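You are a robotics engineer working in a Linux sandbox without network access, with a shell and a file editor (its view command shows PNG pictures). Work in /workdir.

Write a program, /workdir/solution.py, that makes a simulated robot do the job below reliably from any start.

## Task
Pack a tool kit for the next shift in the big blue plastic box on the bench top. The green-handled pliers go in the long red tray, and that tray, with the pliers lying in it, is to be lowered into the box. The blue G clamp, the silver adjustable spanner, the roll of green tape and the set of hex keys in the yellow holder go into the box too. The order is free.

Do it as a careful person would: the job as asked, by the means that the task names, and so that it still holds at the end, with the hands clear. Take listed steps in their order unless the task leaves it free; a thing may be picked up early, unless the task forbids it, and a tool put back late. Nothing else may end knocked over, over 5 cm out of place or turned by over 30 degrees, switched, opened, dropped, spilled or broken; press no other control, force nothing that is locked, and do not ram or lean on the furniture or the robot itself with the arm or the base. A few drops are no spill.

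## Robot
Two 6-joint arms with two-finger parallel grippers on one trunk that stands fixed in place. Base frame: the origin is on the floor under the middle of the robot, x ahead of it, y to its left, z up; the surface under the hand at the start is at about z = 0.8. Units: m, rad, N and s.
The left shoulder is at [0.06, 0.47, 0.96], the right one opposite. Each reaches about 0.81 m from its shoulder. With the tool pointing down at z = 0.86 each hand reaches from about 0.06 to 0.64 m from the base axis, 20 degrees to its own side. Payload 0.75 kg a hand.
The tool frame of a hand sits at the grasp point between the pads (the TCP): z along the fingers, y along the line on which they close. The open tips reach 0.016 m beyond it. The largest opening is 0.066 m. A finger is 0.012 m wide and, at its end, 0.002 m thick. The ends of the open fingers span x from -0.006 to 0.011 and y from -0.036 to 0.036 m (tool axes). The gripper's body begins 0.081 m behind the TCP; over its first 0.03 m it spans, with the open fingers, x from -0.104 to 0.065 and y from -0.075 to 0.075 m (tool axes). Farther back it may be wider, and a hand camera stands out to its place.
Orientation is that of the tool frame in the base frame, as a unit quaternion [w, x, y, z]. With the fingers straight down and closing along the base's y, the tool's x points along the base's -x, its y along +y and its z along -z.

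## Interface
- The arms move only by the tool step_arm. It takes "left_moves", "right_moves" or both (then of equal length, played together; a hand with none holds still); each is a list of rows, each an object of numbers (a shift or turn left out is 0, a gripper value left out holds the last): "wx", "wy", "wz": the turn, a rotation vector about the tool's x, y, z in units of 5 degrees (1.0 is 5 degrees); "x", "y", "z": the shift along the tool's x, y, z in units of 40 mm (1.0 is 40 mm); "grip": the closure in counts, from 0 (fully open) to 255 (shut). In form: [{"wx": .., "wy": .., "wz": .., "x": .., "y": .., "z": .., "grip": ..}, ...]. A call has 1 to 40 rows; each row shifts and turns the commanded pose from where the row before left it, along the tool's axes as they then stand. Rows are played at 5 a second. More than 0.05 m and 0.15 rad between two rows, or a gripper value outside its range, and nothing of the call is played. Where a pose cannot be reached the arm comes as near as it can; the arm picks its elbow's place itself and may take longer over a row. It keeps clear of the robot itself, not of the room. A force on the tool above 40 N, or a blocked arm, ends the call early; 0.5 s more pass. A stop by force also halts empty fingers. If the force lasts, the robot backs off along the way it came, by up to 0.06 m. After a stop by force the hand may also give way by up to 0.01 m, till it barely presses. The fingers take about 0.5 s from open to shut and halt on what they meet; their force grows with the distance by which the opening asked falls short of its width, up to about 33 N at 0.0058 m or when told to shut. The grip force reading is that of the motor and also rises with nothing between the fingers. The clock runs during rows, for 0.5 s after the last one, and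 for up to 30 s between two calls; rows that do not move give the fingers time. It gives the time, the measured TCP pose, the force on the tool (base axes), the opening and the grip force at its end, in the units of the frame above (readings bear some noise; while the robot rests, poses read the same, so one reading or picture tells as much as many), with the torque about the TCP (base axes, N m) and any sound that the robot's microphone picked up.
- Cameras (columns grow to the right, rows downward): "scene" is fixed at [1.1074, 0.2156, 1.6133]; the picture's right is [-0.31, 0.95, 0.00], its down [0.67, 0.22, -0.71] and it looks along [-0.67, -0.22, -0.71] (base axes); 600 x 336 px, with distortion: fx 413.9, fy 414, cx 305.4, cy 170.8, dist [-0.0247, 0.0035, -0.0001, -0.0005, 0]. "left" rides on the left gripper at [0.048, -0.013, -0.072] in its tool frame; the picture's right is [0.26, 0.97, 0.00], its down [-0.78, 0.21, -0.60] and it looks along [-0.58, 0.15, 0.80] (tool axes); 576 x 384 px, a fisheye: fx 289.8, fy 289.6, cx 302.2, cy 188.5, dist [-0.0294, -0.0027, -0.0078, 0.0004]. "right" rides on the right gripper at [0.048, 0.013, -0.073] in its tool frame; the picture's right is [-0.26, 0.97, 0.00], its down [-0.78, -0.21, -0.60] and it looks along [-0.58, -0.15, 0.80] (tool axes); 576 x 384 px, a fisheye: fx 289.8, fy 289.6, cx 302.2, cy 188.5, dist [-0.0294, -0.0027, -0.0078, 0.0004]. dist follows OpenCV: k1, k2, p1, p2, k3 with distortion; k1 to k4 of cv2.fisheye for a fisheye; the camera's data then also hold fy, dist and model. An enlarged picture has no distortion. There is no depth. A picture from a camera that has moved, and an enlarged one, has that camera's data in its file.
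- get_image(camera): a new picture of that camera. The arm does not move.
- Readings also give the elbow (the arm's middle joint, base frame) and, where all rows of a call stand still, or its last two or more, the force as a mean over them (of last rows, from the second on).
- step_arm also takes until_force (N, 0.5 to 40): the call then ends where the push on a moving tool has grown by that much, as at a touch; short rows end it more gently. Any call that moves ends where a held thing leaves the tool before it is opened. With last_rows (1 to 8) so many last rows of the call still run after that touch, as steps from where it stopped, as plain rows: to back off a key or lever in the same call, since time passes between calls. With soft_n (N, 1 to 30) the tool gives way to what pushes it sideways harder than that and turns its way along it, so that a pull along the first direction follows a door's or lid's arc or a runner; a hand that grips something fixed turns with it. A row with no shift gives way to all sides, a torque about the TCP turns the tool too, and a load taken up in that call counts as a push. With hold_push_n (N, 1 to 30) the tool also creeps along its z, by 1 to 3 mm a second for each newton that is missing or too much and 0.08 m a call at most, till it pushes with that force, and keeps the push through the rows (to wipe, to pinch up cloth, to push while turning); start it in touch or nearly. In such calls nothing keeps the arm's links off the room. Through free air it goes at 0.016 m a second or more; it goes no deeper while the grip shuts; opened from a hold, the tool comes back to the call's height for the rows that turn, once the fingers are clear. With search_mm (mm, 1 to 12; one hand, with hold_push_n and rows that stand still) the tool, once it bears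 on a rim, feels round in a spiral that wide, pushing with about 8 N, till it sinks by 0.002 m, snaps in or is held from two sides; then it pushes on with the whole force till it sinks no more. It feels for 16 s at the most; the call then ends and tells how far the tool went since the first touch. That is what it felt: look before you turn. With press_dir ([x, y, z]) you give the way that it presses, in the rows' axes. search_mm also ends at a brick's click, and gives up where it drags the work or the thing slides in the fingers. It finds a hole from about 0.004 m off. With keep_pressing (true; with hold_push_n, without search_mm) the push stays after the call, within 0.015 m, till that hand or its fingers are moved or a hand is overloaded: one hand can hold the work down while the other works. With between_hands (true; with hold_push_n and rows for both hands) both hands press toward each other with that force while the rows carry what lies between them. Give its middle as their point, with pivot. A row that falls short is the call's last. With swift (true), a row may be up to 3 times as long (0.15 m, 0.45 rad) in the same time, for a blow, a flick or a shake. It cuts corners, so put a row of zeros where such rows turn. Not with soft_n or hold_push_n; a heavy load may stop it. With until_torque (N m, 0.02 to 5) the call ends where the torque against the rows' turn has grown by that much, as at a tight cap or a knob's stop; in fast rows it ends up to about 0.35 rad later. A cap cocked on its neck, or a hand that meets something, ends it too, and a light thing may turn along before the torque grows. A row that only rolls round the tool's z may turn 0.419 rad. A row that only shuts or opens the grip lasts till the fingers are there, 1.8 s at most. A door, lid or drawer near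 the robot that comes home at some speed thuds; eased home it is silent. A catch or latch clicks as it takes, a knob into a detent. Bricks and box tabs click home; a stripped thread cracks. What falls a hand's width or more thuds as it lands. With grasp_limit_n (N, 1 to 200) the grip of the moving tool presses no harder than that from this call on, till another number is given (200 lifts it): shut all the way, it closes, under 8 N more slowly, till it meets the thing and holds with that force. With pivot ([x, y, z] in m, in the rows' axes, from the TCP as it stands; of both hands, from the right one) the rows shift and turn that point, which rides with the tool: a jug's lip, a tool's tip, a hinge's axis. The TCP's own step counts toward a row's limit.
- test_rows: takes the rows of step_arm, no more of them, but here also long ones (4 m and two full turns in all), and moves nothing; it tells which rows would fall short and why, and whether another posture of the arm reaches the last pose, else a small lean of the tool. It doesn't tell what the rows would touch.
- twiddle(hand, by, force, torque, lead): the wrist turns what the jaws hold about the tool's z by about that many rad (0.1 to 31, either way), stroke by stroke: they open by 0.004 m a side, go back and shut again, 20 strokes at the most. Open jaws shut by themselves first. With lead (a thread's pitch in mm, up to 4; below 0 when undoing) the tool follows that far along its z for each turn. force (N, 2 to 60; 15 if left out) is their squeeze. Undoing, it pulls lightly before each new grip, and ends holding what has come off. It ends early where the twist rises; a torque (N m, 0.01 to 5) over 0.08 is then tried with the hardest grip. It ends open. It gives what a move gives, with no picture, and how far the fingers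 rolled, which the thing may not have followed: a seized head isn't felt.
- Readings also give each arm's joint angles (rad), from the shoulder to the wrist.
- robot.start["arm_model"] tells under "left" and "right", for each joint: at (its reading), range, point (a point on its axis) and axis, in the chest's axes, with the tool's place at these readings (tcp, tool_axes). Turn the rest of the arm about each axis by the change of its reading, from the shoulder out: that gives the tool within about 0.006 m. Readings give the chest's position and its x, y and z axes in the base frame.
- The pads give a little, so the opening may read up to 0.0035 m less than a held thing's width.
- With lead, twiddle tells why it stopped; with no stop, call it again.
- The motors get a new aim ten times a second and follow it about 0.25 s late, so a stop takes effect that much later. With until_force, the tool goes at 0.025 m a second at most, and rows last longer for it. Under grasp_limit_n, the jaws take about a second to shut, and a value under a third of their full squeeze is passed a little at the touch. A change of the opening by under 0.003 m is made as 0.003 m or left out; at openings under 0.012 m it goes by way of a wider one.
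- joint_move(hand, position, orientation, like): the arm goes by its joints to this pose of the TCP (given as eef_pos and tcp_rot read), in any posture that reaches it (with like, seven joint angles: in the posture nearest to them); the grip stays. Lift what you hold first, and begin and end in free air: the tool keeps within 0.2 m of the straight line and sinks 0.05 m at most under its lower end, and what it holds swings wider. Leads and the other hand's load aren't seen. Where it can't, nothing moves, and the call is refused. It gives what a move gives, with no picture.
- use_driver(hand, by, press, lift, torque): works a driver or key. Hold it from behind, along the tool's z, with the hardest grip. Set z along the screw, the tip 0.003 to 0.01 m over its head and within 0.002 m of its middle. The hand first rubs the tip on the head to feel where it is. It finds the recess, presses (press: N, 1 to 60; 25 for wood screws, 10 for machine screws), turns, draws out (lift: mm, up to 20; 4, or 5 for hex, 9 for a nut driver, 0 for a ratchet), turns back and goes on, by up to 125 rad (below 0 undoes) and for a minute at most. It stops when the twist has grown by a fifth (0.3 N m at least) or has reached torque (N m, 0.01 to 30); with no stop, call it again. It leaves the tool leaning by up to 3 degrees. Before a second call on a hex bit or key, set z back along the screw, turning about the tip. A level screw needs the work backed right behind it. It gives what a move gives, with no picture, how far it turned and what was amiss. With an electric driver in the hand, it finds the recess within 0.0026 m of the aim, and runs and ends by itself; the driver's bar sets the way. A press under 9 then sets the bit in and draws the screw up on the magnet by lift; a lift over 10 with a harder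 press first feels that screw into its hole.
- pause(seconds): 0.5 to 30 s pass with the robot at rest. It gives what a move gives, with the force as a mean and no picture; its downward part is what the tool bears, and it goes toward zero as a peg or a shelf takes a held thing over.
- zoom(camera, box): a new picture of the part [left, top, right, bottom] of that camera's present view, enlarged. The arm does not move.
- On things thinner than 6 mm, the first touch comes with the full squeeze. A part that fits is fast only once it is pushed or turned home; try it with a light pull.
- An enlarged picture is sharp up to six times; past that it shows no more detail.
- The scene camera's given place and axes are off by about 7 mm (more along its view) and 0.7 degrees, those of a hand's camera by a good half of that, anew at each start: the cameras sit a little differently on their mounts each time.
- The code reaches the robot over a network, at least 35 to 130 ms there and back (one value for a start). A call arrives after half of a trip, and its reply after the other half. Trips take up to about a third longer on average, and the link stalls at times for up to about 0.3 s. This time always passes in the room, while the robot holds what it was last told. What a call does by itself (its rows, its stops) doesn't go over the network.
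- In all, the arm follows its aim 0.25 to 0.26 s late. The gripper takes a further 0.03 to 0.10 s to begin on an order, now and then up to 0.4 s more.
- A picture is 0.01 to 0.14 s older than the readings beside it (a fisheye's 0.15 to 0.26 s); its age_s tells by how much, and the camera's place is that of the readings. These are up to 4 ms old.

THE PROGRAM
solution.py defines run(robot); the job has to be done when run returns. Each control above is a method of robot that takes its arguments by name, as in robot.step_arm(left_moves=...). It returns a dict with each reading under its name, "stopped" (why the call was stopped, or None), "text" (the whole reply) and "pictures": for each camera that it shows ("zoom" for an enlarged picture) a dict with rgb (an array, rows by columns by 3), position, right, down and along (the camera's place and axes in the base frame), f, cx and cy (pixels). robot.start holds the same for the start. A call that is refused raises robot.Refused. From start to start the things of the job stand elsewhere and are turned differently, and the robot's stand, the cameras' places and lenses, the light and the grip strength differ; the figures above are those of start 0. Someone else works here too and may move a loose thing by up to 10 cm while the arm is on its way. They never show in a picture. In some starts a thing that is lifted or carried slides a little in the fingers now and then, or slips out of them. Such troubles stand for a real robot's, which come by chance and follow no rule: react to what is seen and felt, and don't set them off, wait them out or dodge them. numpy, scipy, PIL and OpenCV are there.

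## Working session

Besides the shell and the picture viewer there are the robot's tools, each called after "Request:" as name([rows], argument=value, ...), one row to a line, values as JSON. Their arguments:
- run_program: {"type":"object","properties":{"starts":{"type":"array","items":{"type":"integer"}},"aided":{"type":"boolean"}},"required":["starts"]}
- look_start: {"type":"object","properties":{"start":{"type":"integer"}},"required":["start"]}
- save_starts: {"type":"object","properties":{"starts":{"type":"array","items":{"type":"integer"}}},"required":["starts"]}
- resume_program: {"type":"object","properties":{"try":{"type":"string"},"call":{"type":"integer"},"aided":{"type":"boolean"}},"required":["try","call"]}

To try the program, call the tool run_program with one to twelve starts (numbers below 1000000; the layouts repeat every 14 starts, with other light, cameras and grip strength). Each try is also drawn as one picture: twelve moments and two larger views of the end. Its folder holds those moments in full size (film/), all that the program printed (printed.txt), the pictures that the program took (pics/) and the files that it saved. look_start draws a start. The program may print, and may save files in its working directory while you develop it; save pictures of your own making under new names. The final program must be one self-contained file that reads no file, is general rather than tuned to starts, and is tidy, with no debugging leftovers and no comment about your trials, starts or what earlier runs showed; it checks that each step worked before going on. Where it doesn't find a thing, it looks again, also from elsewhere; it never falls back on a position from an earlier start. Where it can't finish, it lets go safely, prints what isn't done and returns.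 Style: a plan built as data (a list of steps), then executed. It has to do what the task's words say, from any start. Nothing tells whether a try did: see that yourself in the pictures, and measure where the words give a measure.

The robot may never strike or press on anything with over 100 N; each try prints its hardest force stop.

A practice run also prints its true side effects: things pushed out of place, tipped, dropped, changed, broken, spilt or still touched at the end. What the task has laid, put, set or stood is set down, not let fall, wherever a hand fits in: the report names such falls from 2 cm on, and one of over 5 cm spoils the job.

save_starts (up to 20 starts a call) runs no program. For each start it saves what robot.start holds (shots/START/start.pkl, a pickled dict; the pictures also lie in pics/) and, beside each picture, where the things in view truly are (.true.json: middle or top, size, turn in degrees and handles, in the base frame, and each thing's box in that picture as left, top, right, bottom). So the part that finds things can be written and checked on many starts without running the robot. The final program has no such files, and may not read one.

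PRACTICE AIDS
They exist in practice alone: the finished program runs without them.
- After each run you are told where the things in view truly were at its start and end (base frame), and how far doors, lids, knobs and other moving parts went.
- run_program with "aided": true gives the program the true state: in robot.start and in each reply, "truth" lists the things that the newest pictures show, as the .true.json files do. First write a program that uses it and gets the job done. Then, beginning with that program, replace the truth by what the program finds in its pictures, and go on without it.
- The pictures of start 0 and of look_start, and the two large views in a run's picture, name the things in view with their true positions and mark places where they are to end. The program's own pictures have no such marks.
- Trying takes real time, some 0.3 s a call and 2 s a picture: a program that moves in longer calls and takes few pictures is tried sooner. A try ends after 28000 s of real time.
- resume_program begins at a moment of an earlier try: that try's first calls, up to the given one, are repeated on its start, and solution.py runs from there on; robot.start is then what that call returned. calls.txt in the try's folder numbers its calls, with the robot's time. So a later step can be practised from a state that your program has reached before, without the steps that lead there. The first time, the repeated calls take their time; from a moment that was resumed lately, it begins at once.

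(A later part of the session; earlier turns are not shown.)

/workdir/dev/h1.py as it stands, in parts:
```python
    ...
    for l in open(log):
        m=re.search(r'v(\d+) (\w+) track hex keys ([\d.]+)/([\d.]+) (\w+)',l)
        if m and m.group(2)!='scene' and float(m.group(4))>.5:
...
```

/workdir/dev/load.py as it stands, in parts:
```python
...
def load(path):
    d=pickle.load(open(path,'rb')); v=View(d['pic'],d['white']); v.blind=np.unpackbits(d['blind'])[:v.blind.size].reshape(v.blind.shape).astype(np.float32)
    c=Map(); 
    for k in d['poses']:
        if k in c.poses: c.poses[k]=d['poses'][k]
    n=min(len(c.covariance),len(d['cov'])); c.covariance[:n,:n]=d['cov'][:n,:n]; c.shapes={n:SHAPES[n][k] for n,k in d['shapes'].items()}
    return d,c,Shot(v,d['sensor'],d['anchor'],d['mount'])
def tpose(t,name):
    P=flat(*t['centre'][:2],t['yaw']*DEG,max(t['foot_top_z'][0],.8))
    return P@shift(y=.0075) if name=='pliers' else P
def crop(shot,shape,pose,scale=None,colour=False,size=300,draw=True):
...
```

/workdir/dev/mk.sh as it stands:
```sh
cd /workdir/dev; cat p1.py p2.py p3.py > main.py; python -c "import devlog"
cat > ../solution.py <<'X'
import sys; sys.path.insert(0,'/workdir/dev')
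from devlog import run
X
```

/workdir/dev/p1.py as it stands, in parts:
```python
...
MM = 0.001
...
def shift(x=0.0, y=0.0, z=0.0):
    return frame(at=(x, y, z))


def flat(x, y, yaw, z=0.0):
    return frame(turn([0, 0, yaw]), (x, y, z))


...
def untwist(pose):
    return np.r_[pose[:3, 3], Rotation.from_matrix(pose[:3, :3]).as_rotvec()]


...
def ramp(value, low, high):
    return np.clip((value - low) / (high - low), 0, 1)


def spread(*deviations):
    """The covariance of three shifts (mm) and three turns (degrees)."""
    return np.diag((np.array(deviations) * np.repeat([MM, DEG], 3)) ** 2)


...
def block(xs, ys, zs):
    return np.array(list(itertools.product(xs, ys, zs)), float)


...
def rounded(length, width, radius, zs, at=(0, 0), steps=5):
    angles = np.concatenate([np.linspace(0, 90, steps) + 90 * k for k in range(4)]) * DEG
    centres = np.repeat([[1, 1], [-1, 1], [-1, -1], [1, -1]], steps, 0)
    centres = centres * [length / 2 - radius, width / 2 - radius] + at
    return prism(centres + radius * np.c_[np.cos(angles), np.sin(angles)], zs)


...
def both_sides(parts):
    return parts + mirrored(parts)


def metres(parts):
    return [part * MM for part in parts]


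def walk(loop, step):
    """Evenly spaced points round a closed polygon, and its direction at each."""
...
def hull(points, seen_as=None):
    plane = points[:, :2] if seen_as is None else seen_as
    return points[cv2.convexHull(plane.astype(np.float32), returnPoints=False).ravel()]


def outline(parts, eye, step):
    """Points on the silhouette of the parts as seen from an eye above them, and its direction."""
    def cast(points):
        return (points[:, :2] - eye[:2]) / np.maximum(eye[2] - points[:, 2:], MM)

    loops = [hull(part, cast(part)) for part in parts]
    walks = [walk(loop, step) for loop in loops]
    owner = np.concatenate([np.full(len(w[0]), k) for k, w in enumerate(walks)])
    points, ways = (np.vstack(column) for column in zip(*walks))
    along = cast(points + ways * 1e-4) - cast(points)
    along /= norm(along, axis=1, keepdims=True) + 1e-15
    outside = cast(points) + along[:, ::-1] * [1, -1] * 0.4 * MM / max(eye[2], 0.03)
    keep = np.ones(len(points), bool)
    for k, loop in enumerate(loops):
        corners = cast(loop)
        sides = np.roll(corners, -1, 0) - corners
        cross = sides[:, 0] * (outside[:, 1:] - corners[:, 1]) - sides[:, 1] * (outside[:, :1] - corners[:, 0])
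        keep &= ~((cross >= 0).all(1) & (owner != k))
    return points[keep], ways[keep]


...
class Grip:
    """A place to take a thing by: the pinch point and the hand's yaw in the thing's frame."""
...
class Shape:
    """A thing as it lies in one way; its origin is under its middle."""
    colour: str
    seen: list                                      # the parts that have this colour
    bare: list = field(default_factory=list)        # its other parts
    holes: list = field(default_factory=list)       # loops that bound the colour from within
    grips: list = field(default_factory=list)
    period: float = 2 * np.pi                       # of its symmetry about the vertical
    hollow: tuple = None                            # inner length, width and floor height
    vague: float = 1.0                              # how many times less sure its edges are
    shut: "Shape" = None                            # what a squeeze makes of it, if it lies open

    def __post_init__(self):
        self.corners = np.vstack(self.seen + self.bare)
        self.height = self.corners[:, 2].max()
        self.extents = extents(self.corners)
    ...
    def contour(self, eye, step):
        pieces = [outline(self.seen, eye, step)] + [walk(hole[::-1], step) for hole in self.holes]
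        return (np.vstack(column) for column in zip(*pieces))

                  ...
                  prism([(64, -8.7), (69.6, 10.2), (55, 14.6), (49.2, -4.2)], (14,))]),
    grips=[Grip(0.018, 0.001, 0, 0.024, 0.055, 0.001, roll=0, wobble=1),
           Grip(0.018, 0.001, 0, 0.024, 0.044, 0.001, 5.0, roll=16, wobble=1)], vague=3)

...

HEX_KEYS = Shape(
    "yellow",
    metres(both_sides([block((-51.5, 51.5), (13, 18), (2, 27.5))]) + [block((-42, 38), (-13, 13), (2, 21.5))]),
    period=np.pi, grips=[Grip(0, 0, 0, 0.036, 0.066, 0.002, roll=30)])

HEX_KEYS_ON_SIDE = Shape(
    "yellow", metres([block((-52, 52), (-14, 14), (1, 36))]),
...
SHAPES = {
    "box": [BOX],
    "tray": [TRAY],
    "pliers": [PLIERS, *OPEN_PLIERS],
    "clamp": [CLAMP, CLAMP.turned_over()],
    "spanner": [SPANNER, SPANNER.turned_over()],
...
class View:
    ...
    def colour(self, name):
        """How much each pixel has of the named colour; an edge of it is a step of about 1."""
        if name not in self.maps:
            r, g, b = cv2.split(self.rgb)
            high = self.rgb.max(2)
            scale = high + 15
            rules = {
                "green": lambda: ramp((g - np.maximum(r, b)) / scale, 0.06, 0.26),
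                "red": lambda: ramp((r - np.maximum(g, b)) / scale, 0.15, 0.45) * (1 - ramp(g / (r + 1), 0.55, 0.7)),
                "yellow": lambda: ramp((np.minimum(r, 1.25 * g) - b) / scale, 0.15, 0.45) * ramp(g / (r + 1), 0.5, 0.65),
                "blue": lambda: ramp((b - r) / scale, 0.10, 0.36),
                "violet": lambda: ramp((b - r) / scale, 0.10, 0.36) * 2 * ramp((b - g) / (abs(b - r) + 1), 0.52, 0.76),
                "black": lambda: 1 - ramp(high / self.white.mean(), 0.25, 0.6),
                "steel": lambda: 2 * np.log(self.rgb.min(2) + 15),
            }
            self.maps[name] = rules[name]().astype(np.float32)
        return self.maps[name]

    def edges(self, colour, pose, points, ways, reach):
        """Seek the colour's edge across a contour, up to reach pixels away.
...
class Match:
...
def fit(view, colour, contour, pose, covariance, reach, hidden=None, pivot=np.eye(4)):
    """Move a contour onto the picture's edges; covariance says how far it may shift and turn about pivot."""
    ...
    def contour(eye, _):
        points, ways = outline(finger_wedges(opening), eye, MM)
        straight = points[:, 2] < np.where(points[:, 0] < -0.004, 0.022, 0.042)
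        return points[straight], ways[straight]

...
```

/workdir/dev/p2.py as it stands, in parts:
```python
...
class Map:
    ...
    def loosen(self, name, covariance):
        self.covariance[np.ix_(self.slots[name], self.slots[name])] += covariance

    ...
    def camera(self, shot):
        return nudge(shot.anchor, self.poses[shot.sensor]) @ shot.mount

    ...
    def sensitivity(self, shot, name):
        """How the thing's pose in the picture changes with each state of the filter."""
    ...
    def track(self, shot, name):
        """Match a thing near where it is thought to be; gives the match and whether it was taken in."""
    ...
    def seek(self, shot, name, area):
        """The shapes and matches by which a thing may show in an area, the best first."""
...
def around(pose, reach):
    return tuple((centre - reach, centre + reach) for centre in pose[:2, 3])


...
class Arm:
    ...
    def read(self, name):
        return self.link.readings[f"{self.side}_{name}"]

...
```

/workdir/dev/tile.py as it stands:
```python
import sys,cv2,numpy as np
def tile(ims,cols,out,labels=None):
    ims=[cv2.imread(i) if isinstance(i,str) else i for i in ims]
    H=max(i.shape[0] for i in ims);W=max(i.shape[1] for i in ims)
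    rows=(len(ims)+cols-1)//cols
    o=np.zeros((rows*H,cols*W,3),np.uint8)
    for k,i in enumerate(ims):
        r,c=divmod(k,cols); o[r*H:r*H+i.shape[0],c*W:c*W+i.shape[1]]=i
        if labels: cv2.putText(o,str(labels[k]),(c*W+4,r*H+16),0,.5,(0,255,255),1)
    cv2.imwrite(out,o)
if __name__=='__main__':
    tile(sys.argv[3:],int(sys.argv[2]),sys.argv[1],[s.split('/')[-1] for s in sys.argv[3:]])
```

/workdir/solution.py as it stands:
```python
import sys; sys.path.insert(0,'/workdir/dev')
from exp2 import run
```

View /workdir/dev/t.png

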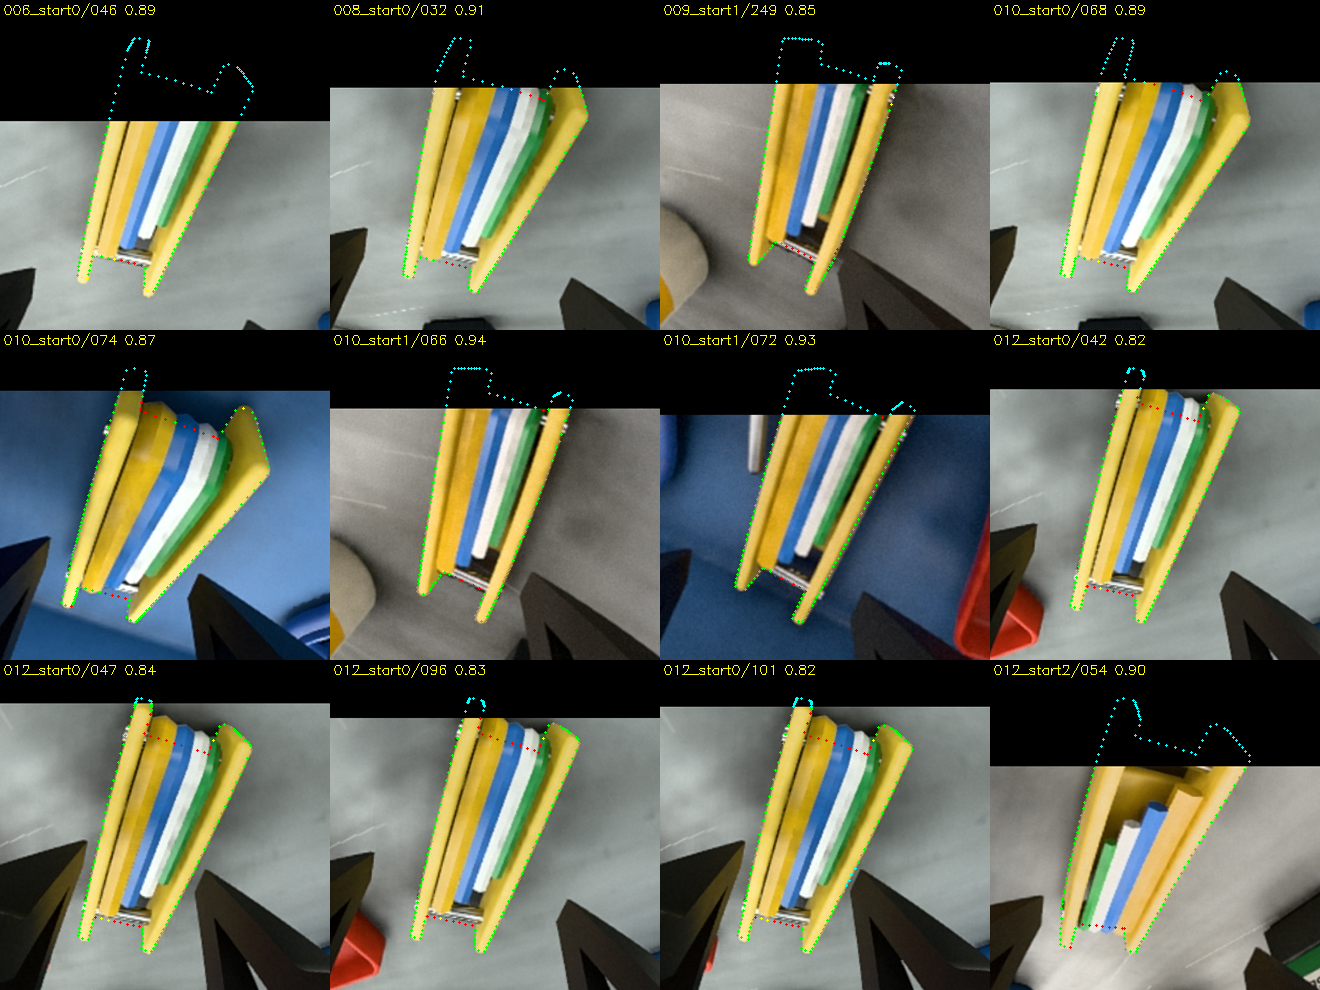

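```bash
cd /workdir/dev && cat > h2.py <<'E'
from load import *
out=pickle.load(open('hex.pkl','rb'))
near=sorted([o for o in out if o[3]<.3 and o[1]>.3],key=lambda o:o[1])
ims=[]
for o in near[:24:2]:
    d,c,shot=load(o[0]); m,_=c.track(shot,'hex keys'); im=crop(shot,c.shapes['hex keys'],m.pose,size=330)
    cv2.putText(im,o[0][8:].replace('/shots','')[:-4]+' %.2f'%m.support,(3,14),0,.45,(0,255,255),1); ims.append(im)
cv2.imwrite('t.png',np.vstack([np.hstack(ims[i:i+4]) for i in range(0,min(len(ims),12),4)]))
E
python h2.py
```

```text
(no output)
```

View /workdir/dev/t.png

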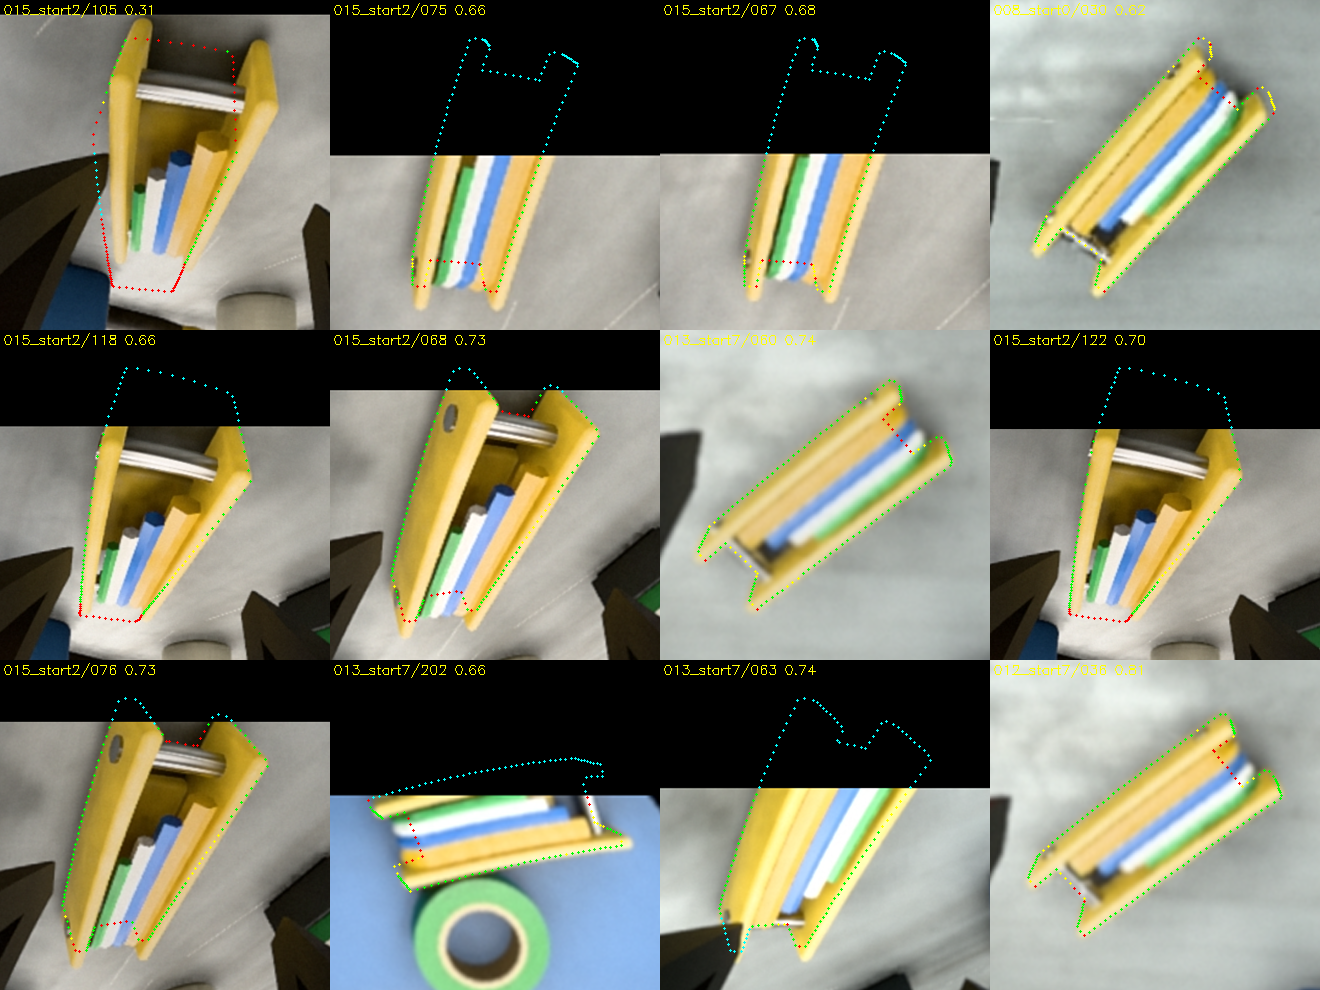

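```bash
cd /workdir/dev && python - <<'E'
import re
s=open('p1.py').read()
s=s.replace('''def outline(parts, eye, step):
    """Points on the silhouette of the parts as seen from an eye above them, and its direction."""
    def cast(points):
        return (points[:, :2] - eye[:2]) / np.maximum(eye[2] - points[:, 2:], MM)

    loops = [hull(part, cast(part)) for part in parts]
    walks = [walk(loop, step) for loop in loops]
''','''def outline(parts, eye, step, masks=()):
    """Points on the silhouette of the parts as seen from an eye above them, outside the masks, and its direction."""
    def cast(points):
        return (points[:, :2] - eye[:2]) / np.maximum(eye[2] - points[:, 2:], MM)

    loops = [hull(part, cast(part)) for part in (*parts, *masks)]
    walks = [walk(loop, step) for loop in loops[:len(parts)]]
''')
s=s.replace('''    holes: list = field(default_factory=list)       # loops that bound the colour from within
''','''    holes: list = field(default_factory=list)       # loops that bound the colour from within
    mixed: list = field(default_factory=list)       # parts of many colours, against which it has no clear edge
''')
s=s.replace("pieces = [outline(self.seen, eye, step)]","pieces = [outline(self.seen, eye, step, self.mixed)]")
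open('p1.py','w').write(s)
E
sh mk.sh
cat > h3.py <<'E'
from load import *
out=pickle.load(open('hex.pkl','rb'))
def make(p):
    prof=rounded(p['L'],p['zt']-p['zb'],p['r'],(p['yi'],p['yo']),at=(0,(p['zt']+p['zb'])/2),steps=4)[:,[0,2,1]]
    return Shape('yellow',metres(both_sides([prof])),mixed=metres([block((-p['mx'],p['mx']),(-p['yi'],p['yi']),(2,p['mz']))]),period=np.pi)
p=dict(L=105,zt=27.5,zb=1.5,r=3,yi=13,yo=18,mx=50,mz=23)
step=dict(L=1.5,zt=.8,zb=1,r=1.5,yi=.6,yo=.4)
data=[]; S=make(p)
for f,s,v,dist,k in out:
    if dist>.36: continue
    d,c,shot=load(f)
    pose=inv(c.camera(shot))@c.poses['hex keys']; J=c.sensitivity(shot,'hex keys'); cov=J@c.covariance@J.T+spread(5,5,1.5,1,1,3)
    ms=[fit(shot.view,'yellow',S.contour,pose@shift(x=dx),cov,r) for dx,r in [(0,30),(.008,11),(-.008,11)]]
    m=max(ms,key=lambda m:m.support)
    if m.support>.7 and m.in_view>.6:
        shot.view.maps={'yellow':shot.view.colour('yellow')}
        data.append((shot.view,pose@flat(*untwist(inv(pose)@m.pose)[[0,1,5]]),cov,dist))
near=[d for d in data if d[3]<.2]; far=[d for d in data if d[3]>=.2]
data=near[:30]+far[::max(1,len(far)//25)]
print(len(near),len(far),len(data),flush=True)
def score(p):
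    S=make(p); t=[]
    for v,prior,cov,_ in data:
        m=fit(v,'yellow',S.contour,prior,cov,5); eye=inv(m.pose)[:3,3]
        pts,ways=S.contour(eye,.002); dd,found,iv,_=v.edges('yellow',m.pose,pts,ways,3)
        e=untwist(inv(prior)@m.pose)
        t.append((found*np.exp(-.5*(dd/max(.8,.0005*v.f/norm(eye)))**2)).sum()/iv.sum()-.004*e@inv(cov)@e)
    return np.mean(t)
b=score(p); print(b)
for rnd in range(4):
    for k in step:
        for sg in (1,-1):
            moved=False
            while True:
                q=dict(p); q[k]+=sg*step[k]
                if q['r']<=0: break
                s=score(q)
                if s>b+.0005: p,b,moved=q,s,True
                else: break
            if moved: break
    print(round(b,3),{k:round(v,2) for k,v in p.items()},flush=True)
    if rnd==1: step={k:v/2 for k,v in step.items()}
E
time python h3.py; python - <<'E'
import json,glob
for t in json.load(open(sorted(glob.glob('/workdir/shots/0/pics/*scene*.true.json')+glob.glob('/workdir/shots/0/*scene*.true.json'))[0])):
    print(t) if isinstance(t,dict) and 'hex' in t['name'] else None
E
```

```text
30 74 67
0.8395168058059085
0.855 {'L': 105, 'zt': 27.5, 'zb': 2.5, 'r': 1.5, 'yi': 13.6, 'yo': 18, 'mx': 50, 'mz': 23}
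0.855 {'L': 105, 'zt': 27.5, 'zb': 2.5, 'r': 1.5, 'yi': 13.6, 'yo': 18, 'mx': 50, 'mz': 23}
0.855 {'L': 105, 'zt': 27.5, 'zb': 2.5, 'r': 1.5, 'yi': 13.6, 'yo': 18, 'mx': 50, 'mz': 23}
0.855 {'L': 105, 'zt': 27.5, 'zb': 2.5, 'r': 1.5, 'yi': 13.6, 'yo': 18, 'mx': 50, 'mz': 23}
real	0m37.250s
user	0m36.368s
sys	0m1.022s
```

```bash
cd /workdir/dev && python - <<'E'
s=open('p1.py').read()
old=s[s.index('HEX_KEYS = Shape('):s.index('HEX_KEYS_ON_SIDE = Shape(')]
new='''HEX_KEYS = Shape(
    "yellow", metres(both_sides([block((-52.2, 52.2), (13.6, 18), (2.8, 27.3))])),
    mixed=metres([block((-50, 50), (-13.6, 13.6), (2, 23))]),
    period=np.pi, grips=[Grip(0, 0, 0, 0.036, 0.066, 0.002, roll=30)])

'''
s=s.replace(old,new)
s=s.replace("grips=[Grip(0.018, 0.001, 0, 0.024, 0.055, 0.001, roll=0, wobble=1),\n           Grip(0.018, 0.001, 0, 0.024, 0.044, 0.001, 5.0, roll=16, wobble=1)]","grips=[Grip(0.006, 0.001, 0, 0.021, 0.052, 0.001, roll=0, wobble=1),\n           Grip(0.006, 0.001, 0, 0.021, 0.042, 0.001, 5.0, roll=16, wobble=1)]")
open('p1.py','w').write(s)
E
sh mk.sh
cat > h4.py <<'E'
from load import *
out=pickle.load(open('hex.pkl','rb'))
rows=[];ims=[]
for f,s,v,dist,k in out:
    d,c,shot=load(f); c.shapes['hex keys']=HEX_KEYS
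    c.loosen('hex keys',spread(4,4,0,0,0,3))
    m,ok=c.track(shot,'hex keys')
    r=[dist,k,s,m.support,m.in_view,ok,0,0]
    if dist<.3:
        res=c.seek(shot,'hex keys',around(c.poses['hex keys'],.12))
        if res: r[6:]=[res[0][0] is HEX_KEYS,res[0][1].score]
        if not ok or not r[6]: print(f,np.round(r,2),[(SHAPES['hex keys'].index(a),round(b.score,2)) for a,b in res[:4]]); im=crop(shot,HEX_KEYS,m.pose,size=330); cv2.putText(im,f[8:].replace('/shots','')[:-4]+' %.2f'%m.support,(3,14),0,.45,(0,255,255),1); ims.append(im)
    rows.append(r)
a=np.array(rows,float)
for lo,hi in ((.1,.2),(.2,.3),(.3,1)):
    k=(a[:,0]>lo)&(a[:,0]<=hi); print(lo,hi,k.sum(),a[k].mean(0),np.sort(a[k,3])[:12])
while len(ims)%4: ims.append(ims[0]*0)
cv2.imwrite('t.png',np.vstack([np.hstack(ims[i:i+4]) for i in range(0,min(len(ims),12),4)]))
E
time python h4.py
```

```text
../runs/006_start0/shots/046.pkl [0.15 0.   0.89 1.   0.66 1.   0.   0.87] [(1, np.float64(0.87)), (0, np.float64(0.76)), (0, np.float64(0.46)), (1, np.float64(0.29))]
../runs/009_start1/shots/200.pkl [0.26 0.   0.04 0.21 0.83 0.   1.   0.76] [(0, np.float64(0.76)), (0, np.float64(0.72)), (1, np.float64(0.6)), (1, np.float64(0.41))]
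../runs/012_start7/shots/039.pkl [0.14 0.   0.08 0.05 1.   0.   1.   0.92] [(0, np.float64(0.92))]
../runs/015_start2/shots/072.pkl [0.15 0.   0.68 0.81 0.93 0.   1.   0.78] [(0, np.float64(0.78)), (1, np.float64(0.59)), (0, np.float64(0.39)), (1, np.float64(0.2))]
../runs/015_start2/shots/076.pkl [0.14 0.   0.71 0.82 0.9  0.   1.   0.66] [(0, np.float64(0.66)), (0, np.float64(0.61)), (1, np.float64(0.59)), (1, np.float64(0.58))]
../runs/015_start2/shots/105.pkl [0.13 1.   0.32 0.56 0.82 0.   1.   0.57] [(0, np.float64(0.57)), (1, np.float64(0.32)), (0, np.float64(0.3)), (1, np.float64(0.25))]
../runs/015_start2/shots/109.pkl [0.13 1.   0.2  0.65 0.75 0.   1.   0.56] [(0, np.float64(0.56)), (1, np.float64(0.48)), (1, np.float64(0.31)), (0, np.float64(0.31))]
../runs/015_start7/shots/078.pkl [0.17 0.   0.65 0.68 0.55 0.   0.   0.36] [(1, np.float64(0.36)), (0, np.float64(0.36)), (0, np.float64(0.33)), (1, np.float64(0.22))]
0.1 0.2 38 [0.14 0.13 0.76 0.88 0.77 0.84 0.95 0.86] [0.05 0.56 0.65 0.68 0.73 0.74 0.76 0.78 0.79 0.8  0.8  0.81]
0.2 0.3 37 [0.27 0.   0.8  0.94 0.85 0.97 1.   0.95] [0.21 0.78 0.82 0.87 0.9  0.9  0.91 0.92 0.92 0.92 0.93 0.94]
0.3 1 163 [0.42 0.02 0.86 0.91 0.85 0.9  0.   0.  ] [0.   0.   0.03 0.04 0.14 0.2  0.23 0.28 0.32 0.39 0.45 0.5 ]
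real	0m40.097s
user	0m52.039s
sys	0m1.846s
```

View /workdir/dev/t.png

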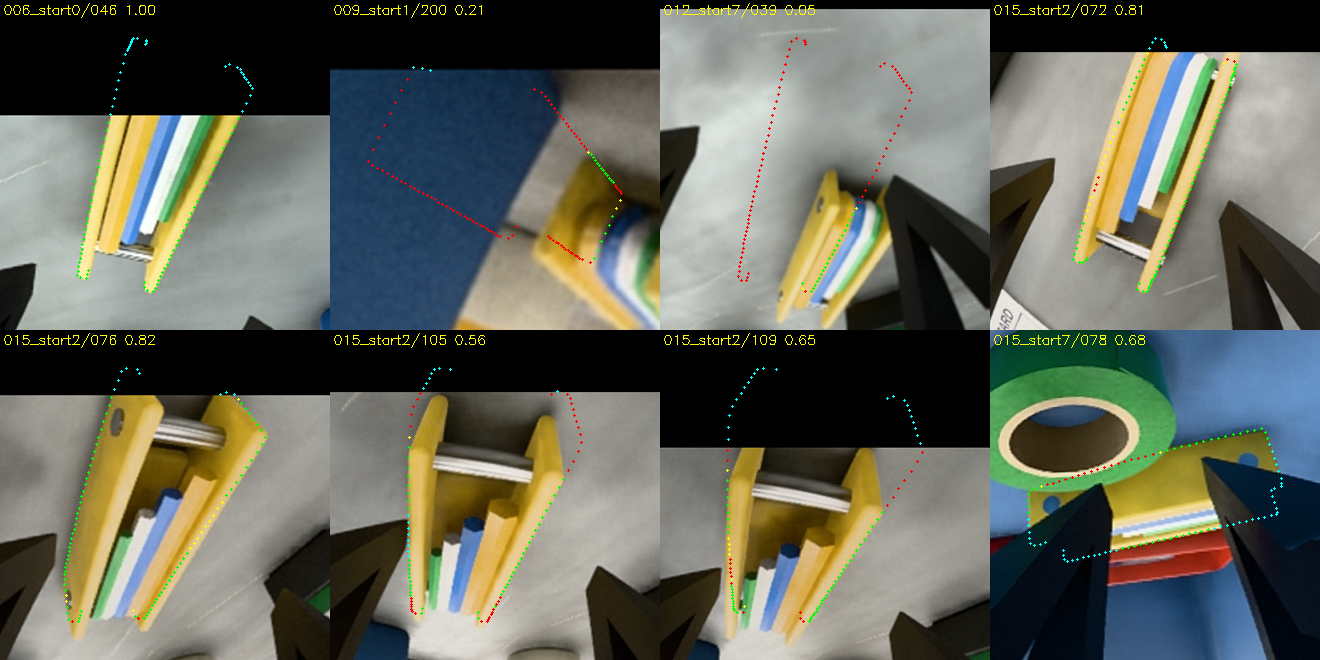

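```bash
cd /workdir/dev && cat > h5.py <<'E'
from load import *
for n in (66,67,68,72,75,76,105,109):
    try: d,c,shot=load(f'../runs/015_start2/shots/{n:03d}.pkl')
    except: continue
    t=d['truth']['hex keys']
    if n==66: print(t)
    pose=inv(c.camera(shot))@tpose(t,'hex keys')
    best=max((fit(shot.view,'yellow',HEX_KEYS.contour,pose@shift(x=dx),spread(15,15,15,6,6,6),r) for dx in (0,.01,-.01) for r in (40,16)),key=lambda m:m.support)
    W=c.camera(shot)@best.pose
    print(n,shot.sensor,round(best.support,2),untwist(inv(tpose(t,'hex keys'))@W)*[1000,1000,1000,57.3,57.3,57.3],'armerr',untwist(c.poses['left'])*[1000,1000,1000,57.3,57.3,57.3],np.sqrt(np.diag(c.covariance)[c.slots['left']])*[1000,1000,1000,57.3,57.3,57.3])
E
python h5.py; grep -n "hex" ../runs/015_start2/log.txt | sed -n 1,400p | grep -n "PICK\|TROUBLE\|adopt" | head -20; python - <<'E'
import json,glob
for s in range(14):
    for f in glob.glob(f'/workdir/shots/{s}/**/*scene*.true.json',recursive=True):
        j=json.load(open(f)); j=j if isinstance(j,list) else j.get('things',j)
        print(s,[(t['name'][:5],t.get('size')) for t in j if t['name'] in('hex key set','g clamp')])
E
```

```text
{'name': 'hex key set', 'centre': [0.664, 0.295, 0.814], 'size': [0.105, 0.036, 0.028], 'yaw': 106.0, 'tilt': 0, 'foot_top_z': [0.8, 0.828]}
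66 scene 1.0 [-0.28  1.13 -1.92  0.75  0.06 -0.09] armerr [ 6.01  1.21 12.8  -3.61  3.38 -1.87] [6.33 6.65 5.01 2.06 1.98 2.36]
67 left 0.91 [-11.75   3.65  -0.84  -3.13  -2.26   0.39] armerr [ 6.75  0.61 12.53 -3.75  3.24 -1.96] [5.98 6.35 4.97 1.92 1.94 1.72]
68 left 0.8 [-9.43 -1.72  5.81 -1.   -6.37  0.04] armerr [ 8.28 -3.48 12.25 -0.76  4.02 -1.26] [4.73 5.37 4.04 1.16 1.85 1.11]
72 left 0.84 [ -3.83  -1.76  12.74   1.7  -13.81  -1.25] armerr [ 6.99 -6.12 22.25  1.21  2.63 -1.95] [4.43 4.62 3.35 1.57 1.43 1.18]
75 left 0.89 [-24.7    4.99  -6.49   3.21  -3.16   0.57] armerr [ 6.59 -4.65 16.45 -2.25  3.67 -1.6 ] [5.5  5.68 4.48 1.79 1.76 1.67]
76 left 0.82 [-11.2    0.65   8.35   8.96  -7.42   0.72] armerr [ 7.7  -5.55 14.29 -0.23  3.49 -1.25] [4.54 5.07 3.79 1.07 1.69 1.06]
105 left 0.72 [ 8.57 -1.01  6.31 -6.22 -9.38  1.64] armerr [-2.1  11.32 23.82 -0.08 -1.29 -0.73] [4.57 4.65 3.95 1.11 1.18 1.15]
109 left 0.67 [17.81  2.12  5.54  3.12 -6.9   2.15] armerr [-2.37 18.09 21.16 -0.96 -1.22 -0.74] [4.6  4.73 4.06 1.12 1.15 1.14]
3:44:[  10.6]   v8 adopt hex keys (666.1 296.3 800.0 | 0.0 0.0 yaw 105.2) err [2.1 1.3 0. ] yaw -0.8
30:485:[ 512.3] PICK hex keys left cost 1.80 hand (0.5 4.9 26.9 | 23.2 -18.5 yaw -176.1) armerr [-3.6  3.4 -1.9] [ 6.   1.2 12.8]
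35:508:[ 530.6] TROUBLE the hex keys is no longer where it was
39:515:[ 538.9] PICK hex keys left cost 1.88 hand (5.0 3.3 23.5 | -15.8 10.1 yaw 1.4) armerr [-0.1  3.2 -1.2] [ 4.6 -6.1 16.6]
44:534:[ 559.2]   v72 adopt hex keys (666.3 293.3 800.2 | 0.1 -0.1 yaw 104.6) err [ 2.3 -1.7  0.2] yaw -1.4
45:538:[ 565.0] TROUBLE the fingers came down on the hex keys
49:544:[ 574.5] PICK hex keys left cost 1.80 hand (0.5 4.9 26.9 | 23.2 -18.5 yaw -176.1) armerr [-1.9  3.6 -2.4] [ 6.8 -3.7 16.7]
54:567:[ 592.1] TROUBLE the hex keys is no longer where it was
63:728:[ 772.1] PICK hex keys left cost 1.13 hand (2.3 1.7 22.5 | 7.5 -25.1 yaw -178.2) armerr [-0.1  4.3 -1.4] [ 8.3 -7.6 20.5]
68:750:[ 790.2] TROUBLE the hex keys is no longer where it was
72:756:[ 799.2]   v102 adopt hex keys (661.6 326.5 800.1 | 0.0 -0.0 yaw 101.8) err [-2.4 31.5  0.1] yaw -4.2
74:758:[ 799.2] PICK hex keys left cost 1.73 hand (2.3 1.7 22.0 | 7.5 -25.1 yaw -178.2) armerr [ 6.7  2.5 -0.5] [ 1.7  2.4 21.3]
79:780:[ 818.6] TROUBLE the hex keys is no longer where it was
83:787:[ 828.9] PICK hex keys left cost 1.89 hand (3.8 1.7 21.8 | 7.1 -32.1 yaw -177.7) armerr [ 1.3  1.6 -0.7] [-0.8 11.7 16.5]
88:809:[ 847.1] TROUBLE the hex keys is no longer where it was
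93:825:[ 862.6] PICK hex keys left cost 1.79 hand (3.8 1.7 21.8 | 7.1 -32.1 yaw -177.7) armerr [ 0.1  2.4 -0.9] [ 1.8 17.3 14.9]
98:847:[ 880.8] TROUBLE the hex keys is no longer where it was
102:854:[ 890.0] PICK hex keys left cost 1.76 hand (3.8 1.7 21.8 | 7.1 -32.1 yaw -177.7) armerr [-1.5  2.  -1.2] [ 0.8 22.7 13. ]
107:876:[ 907.9] TROUBLE the hex keys is no longer where it was
111:883:[ 917.1] PICK hex keys left cost 1.74 hand (3.8 1.7 21.8 | 7.1 -32.1 yaw -177.7) armerr [-1.6  2.  -1.4] [ 1.5 22.5 12.5]
0 [('g cla', [0.194, 0.099, 0.027]), ('hex k', [0.105, 0.036, 0.028])]
1 [('g cla', [0.194, 0.099, 0.027]), ('hex k', [0.105, 0.036, 0.028])]
2 [('g cla', [0.194, 0.099, 0.027]), ('hex k', [0.105, 0.036, 0.028])]
3 [('g cla', [0.194, 0.099, 0.027]), ('hex k', [0.105, 0.036, 0.028])]
4 [('g cla', [0.194, 0.099, 0.027]), ('hex k', [0.105, 0.036, 0.028])]
5 [('g cla', [0.194, 0.099, 0.027]), ('hex k', [0.105, 0.036, 0.028])]
6 [('g cla', [0.194, 0.099, 0.027]), ('hex k', [0.105, 0.036, 0.028])]
7 [('g cla', [0.194, 0.099, 0.027]), ('hex k', [0.105, 0.036, 0.028])]
8 [('g cla', [0.194, 0.099, 0.027]), ('hex k', [0.105, 0.036, 0.028])]
9 [('g cla', [0.194, 0.099, 0.027]), ('hex k', [0.105, 0.036, 0.028])]
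10 [('g cla', [0.194, 0.099, 0.027]), ('hex k', [0.105, 0.036, 0.028])]
11 [('g cla', [0.194, 0.099, 0.027]), ('hex k', [0.105, 0.036, 0.028])]
12 [('g cla', [0.194, 0.099, 0.027]), ('hex k', [0.105, 0.036, 0.028])]
13 [('g cla', [0.194, 0.099, 0.027]), ('hex k', [0.105, 0.036, 0.028])]
```

```bash
cd /workdir/dev && cat > h6.py <<'E'
from load import *
ims=[]
for n in (68,72,105,109):
    d,c,shot=load(f'../runs/015_start2/shots/{n:03d}.pkl')
    t=d['truth']['hex keys']
    pose=inv(c.camera(shot))@tpose(t,'hex keys')
    best=max((fit(shot.view,'yellow',HEX_KEYS.contour,pose@shift(x=dx,z=dz),spread(25,25,25,9,9,9),r) for dx in (0,.01,-.01,.02,-.02) for dz in (0,-.01,.01) for r in (40,16)),key=lambda m:m.support)
    W=c.camera(shot)@best.pose
    print(n,shot.sensor,round(best.support,2),untwist(inv(tpose(t,'hex keys'))@W)*[1000,1000,1000,57.3,57.3,57.3], {k:v for k,v in d['pic'].items() if k in('f','fy','cx','cy','dist','age_s')})
    print(untwist(d['mount'])*[1000,1000,1000,57.3,57.3,57.3])
    ims.append(crop(shot,HEX_KEYS,best.pose,size=640))
cv2.imwrite('t.png',np.vstack([np.hstack(ims[:2]),np.hstack(ims[2:])]))
E
python h6.py
```

```text
68 left 0.83 [-9.77  0.27  6.56 10.36 -7.32  1.13] {'f': 289.8, 'cx': 302.2, 'cy': 188.5, 'fy': 289.6, 'dist': array([-0.03, -0.  , -0.01,  0.  ]), 'age_s': 0.227}
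[-49.39  -8.93  70.03  92.68 121.3   39.91]
72 left 0.86 [-18.52  -1.35   5.7    1.9   -4.65  -0.98] {'f': 289.8, 'cx': 302.2, 'cy': 188.5, 'fy': 289.6, 'dist': array([-0.03, -0.  , -0.01,  0.  ]), 'age_s': 0.241}
[-49.39  -8.93  70.03  92.68 121.3   39.91]
105 left 0.71 [ 8.55 -1.37  6.34 -7.33 -8.98  1.71] {'f': 289.8, 'cx': 302.2, 'cy': 188.5, 'fy': 289.6, 'dist': array([-0.03, -0.  , -0.01,  0.  ]), 'age_s': 0.237}
[-49.39  -8.93  70.03  92.68 121.3   39.91]
109 left 0.77 [ 51.47  -9.51  19.84 -35.78  -0.12  -0.59] {'f': 289.8, 'cx': 302.2, 'cy': 188.5, 'fy': 289.6, 'dist': array([-0.03, -0.  , -0.01,  0.  ]), 'age_s': 0.234}
[-49.39  -8.93  70.03  92.68 121.3   39.91]
```

View /workdir/dev/t.png

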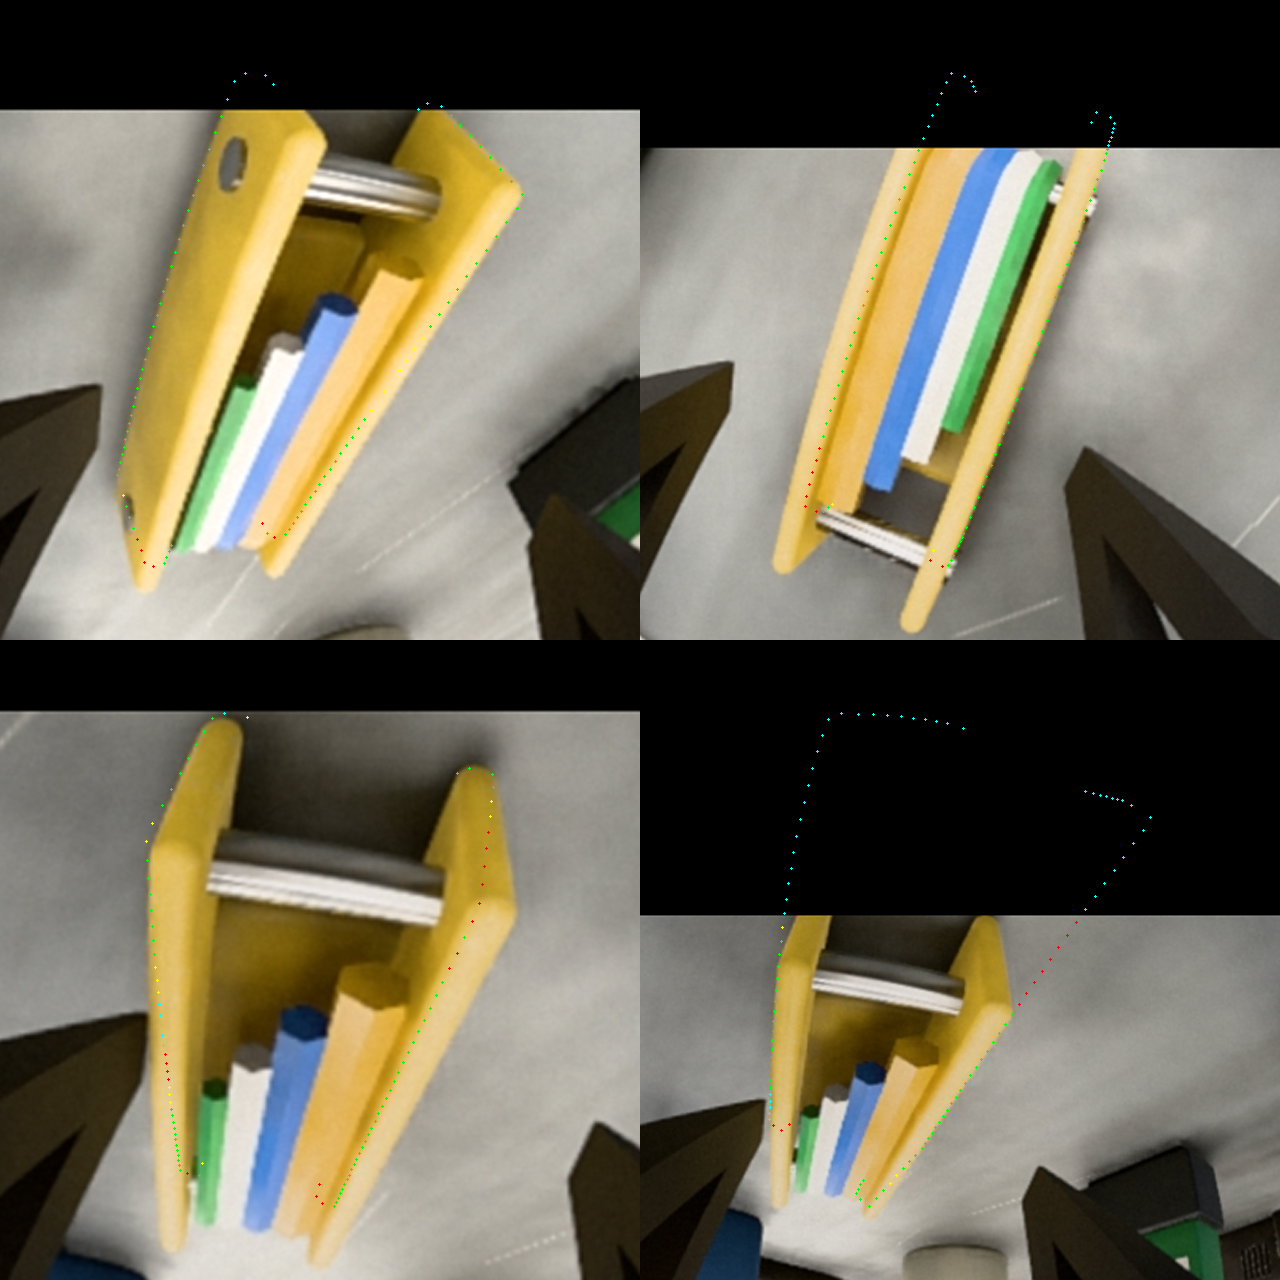

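```bash
cd /workdir/dev && cat > h7.py <<'E'
from load import *
ims=[]
for f in ('015_start2/shots/072','015_start2/shots/105','010_start1/shots/066','010_start0/shots/068'):
    d,c,shot=load(f'../runs/{f}.pkl'); v=shot.view
    r,g,b=cv2.split(v.rgb); scale=v.rgb.max(2)+15
    raw=(np.minimum(r,1.25*g)-b)/scale
    print(f,d['white'])
    a=cv2.applyColorMap((np.clip(raw/.6,0,1)*255).astype(np.uint8),cv2.COLORMAP_JET)
    e=cv2.applyColorMap((np.clip((g/(r+1)-.5)/.5,0,1)*255).astype(np.uint8),cv2.COLORMAP_JET)
    ims.append(np.hstack([d['pic']['rgb'][:280,80:520,::-1],a[:280,80:520],cv2.cvtColor((v.colour('yellow')*255).astype(np.uint8),cv2.COLOR_GRAY2BGR)[:280,80:520]]))
cv2.imwrite('t.png',np.vstack(ims))
E
python h7.py
```

```text
015_start2/shots/072 [152.26 150.78 143.57]
015_start2/shots/105 [152.26 150.78 143.57]
010_start1/shots/066 [140.54 139.05 133.9 ]
010_start0/shots/068 [150.59 159.34 155.28]
```

View /workdir/dev/t.png

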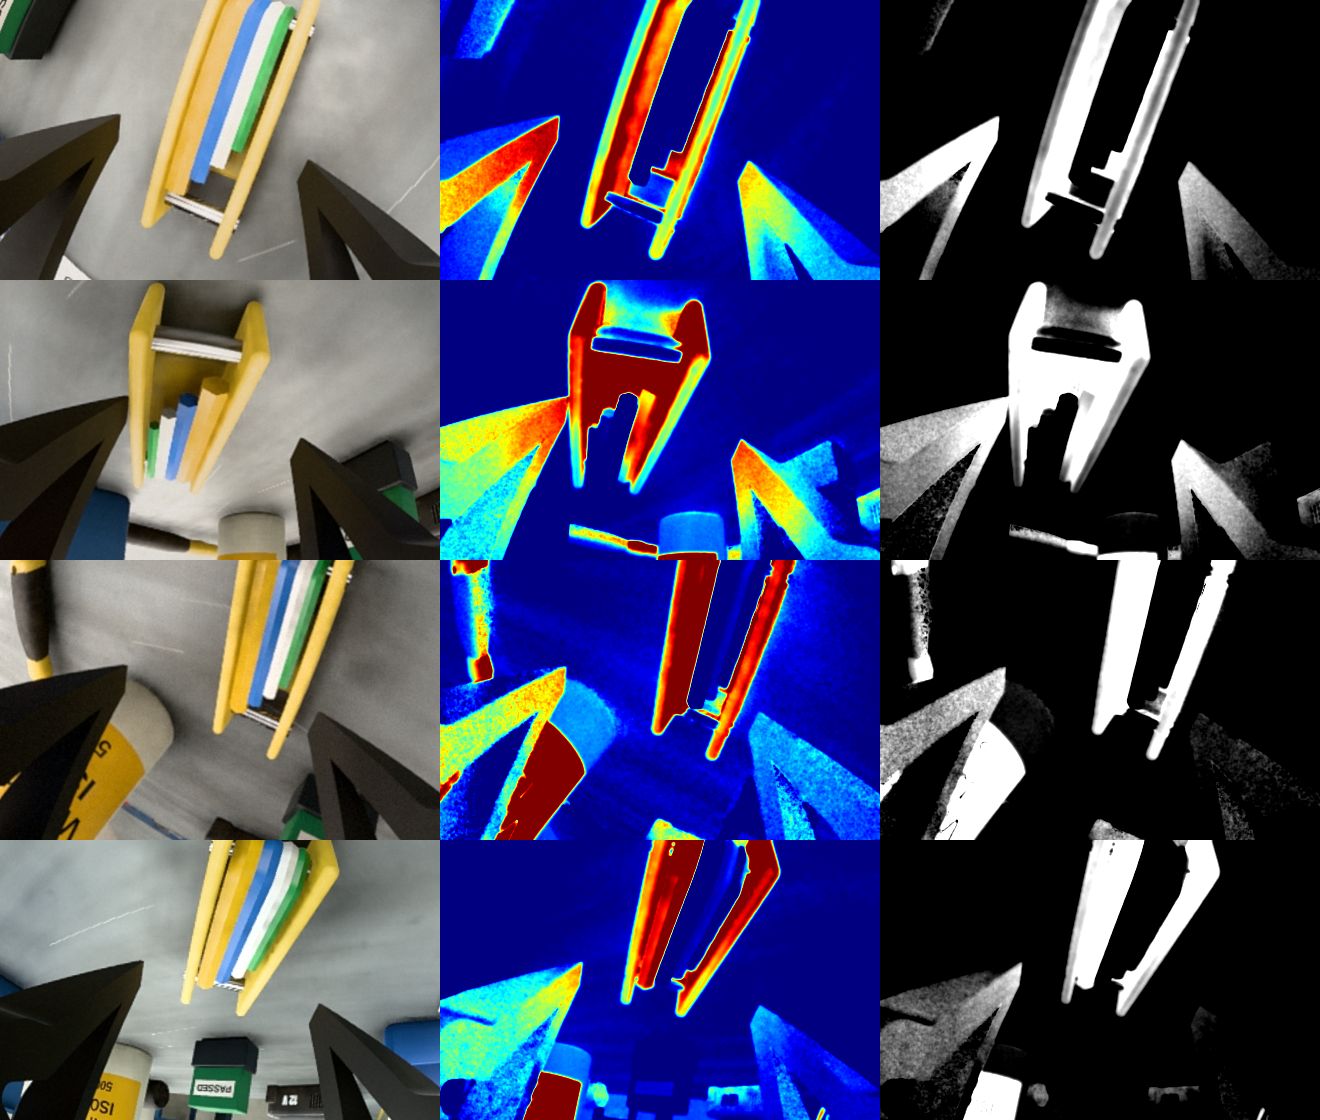

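```bash
cd /workdir/dev && python - <<'E'
s=open('p1.py').read()
old=s[s.index('                "yellow": lambda:'):s.index('                "blue": lambda:')]
new='''                "yellow": lambda: (ramp((np.minimum(r, 1.25 * g) - b) / self.white.mean(), 0.14, 0.36)
                                   * ramp(g / (r + 1), 0.5, 0.65)),
'''
open('p1.py','w').write(s.replace(old,new))
E
sh mk.sh; python h4.py; python h6.py | grep left | cut -c1-70; python h3.py | tail -2
```

```text
../runs/009_start1/shots/200.pkl [0.26 0.   0.04 0.25 0.98 0.   1.   0.79] [(0, np.float64(0.79)), (0, np.float64(0.76)), (1, np.float64(0.64)), (1, np.float64(0.56))]
../runs/012_start7/shots/039.pkl [0.14 0.   0.08 0.07 1.   0.   1.   0.97] [(0, np.float64(0.97))]
../runs/015_start7/shots/078.pkl [0.17 0.   0.65 0.68 0.55 0.   1.   0.61] [(0, np.float64(0.61)), (1, np.float64(0.51)), (0, np.float64(0.35)), (1, np.float64(0.27))]
0.1 0.2 38 [0.14 0.13 0.76 0.95 0.77 0.95 1.   0.96] [0.07 0.68 0.74 0.86 0.97 0.97 0.98 0.98 0.99 0.99 1.   1.  ]
0.2 0.3 37 [0.27 0.   0.8  0.96 0.86 0.97 1.   0.97] [0.25 0.92 0.92 0.93 0.94 0.96 0.96 0.96 0.96 0.97 0.97 0.97]
0.3 1 163 [0.42 0.02 0.86 0.91 0.85 0.88 0.   0.  ] [0.   0.   0.04 0.06 0.06 0.14 0.19 0.21 0.23 0.3  0.39 0.4 ]
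68 left 0.98 [-10.74   0.25  10.35   4.74  -1.97  -0.62] {'f': 289.8, 
72 left 1.0 [-8.67 -1.73 19.42  2.11 -3.6  -1.17] {'f': 289.8, 'cx': 3
105 left 0.97 [ 8.19  1.44 18.29 -0.67 -1.99  0.07] {'f': 289.8, 'cx':
109 left 0.98 [13.37  1.43 15.4  -0.04 -1.03 -0.35] {'f': 289.8, 'cx':
0.839 {'L': 103.5, 'zt': 27.5, 'zb': 2.5, 'r': 3, 'yi': 13, 'yo': 18, 'mx': 50, 'mz': 23}
0.839 {'L': 103.5, 'zt': 27.5, 'zb': 2.5, 'r': 3, 'yi': 13, 'yo': 18, 'mx': 50, 'mz': 23}
```

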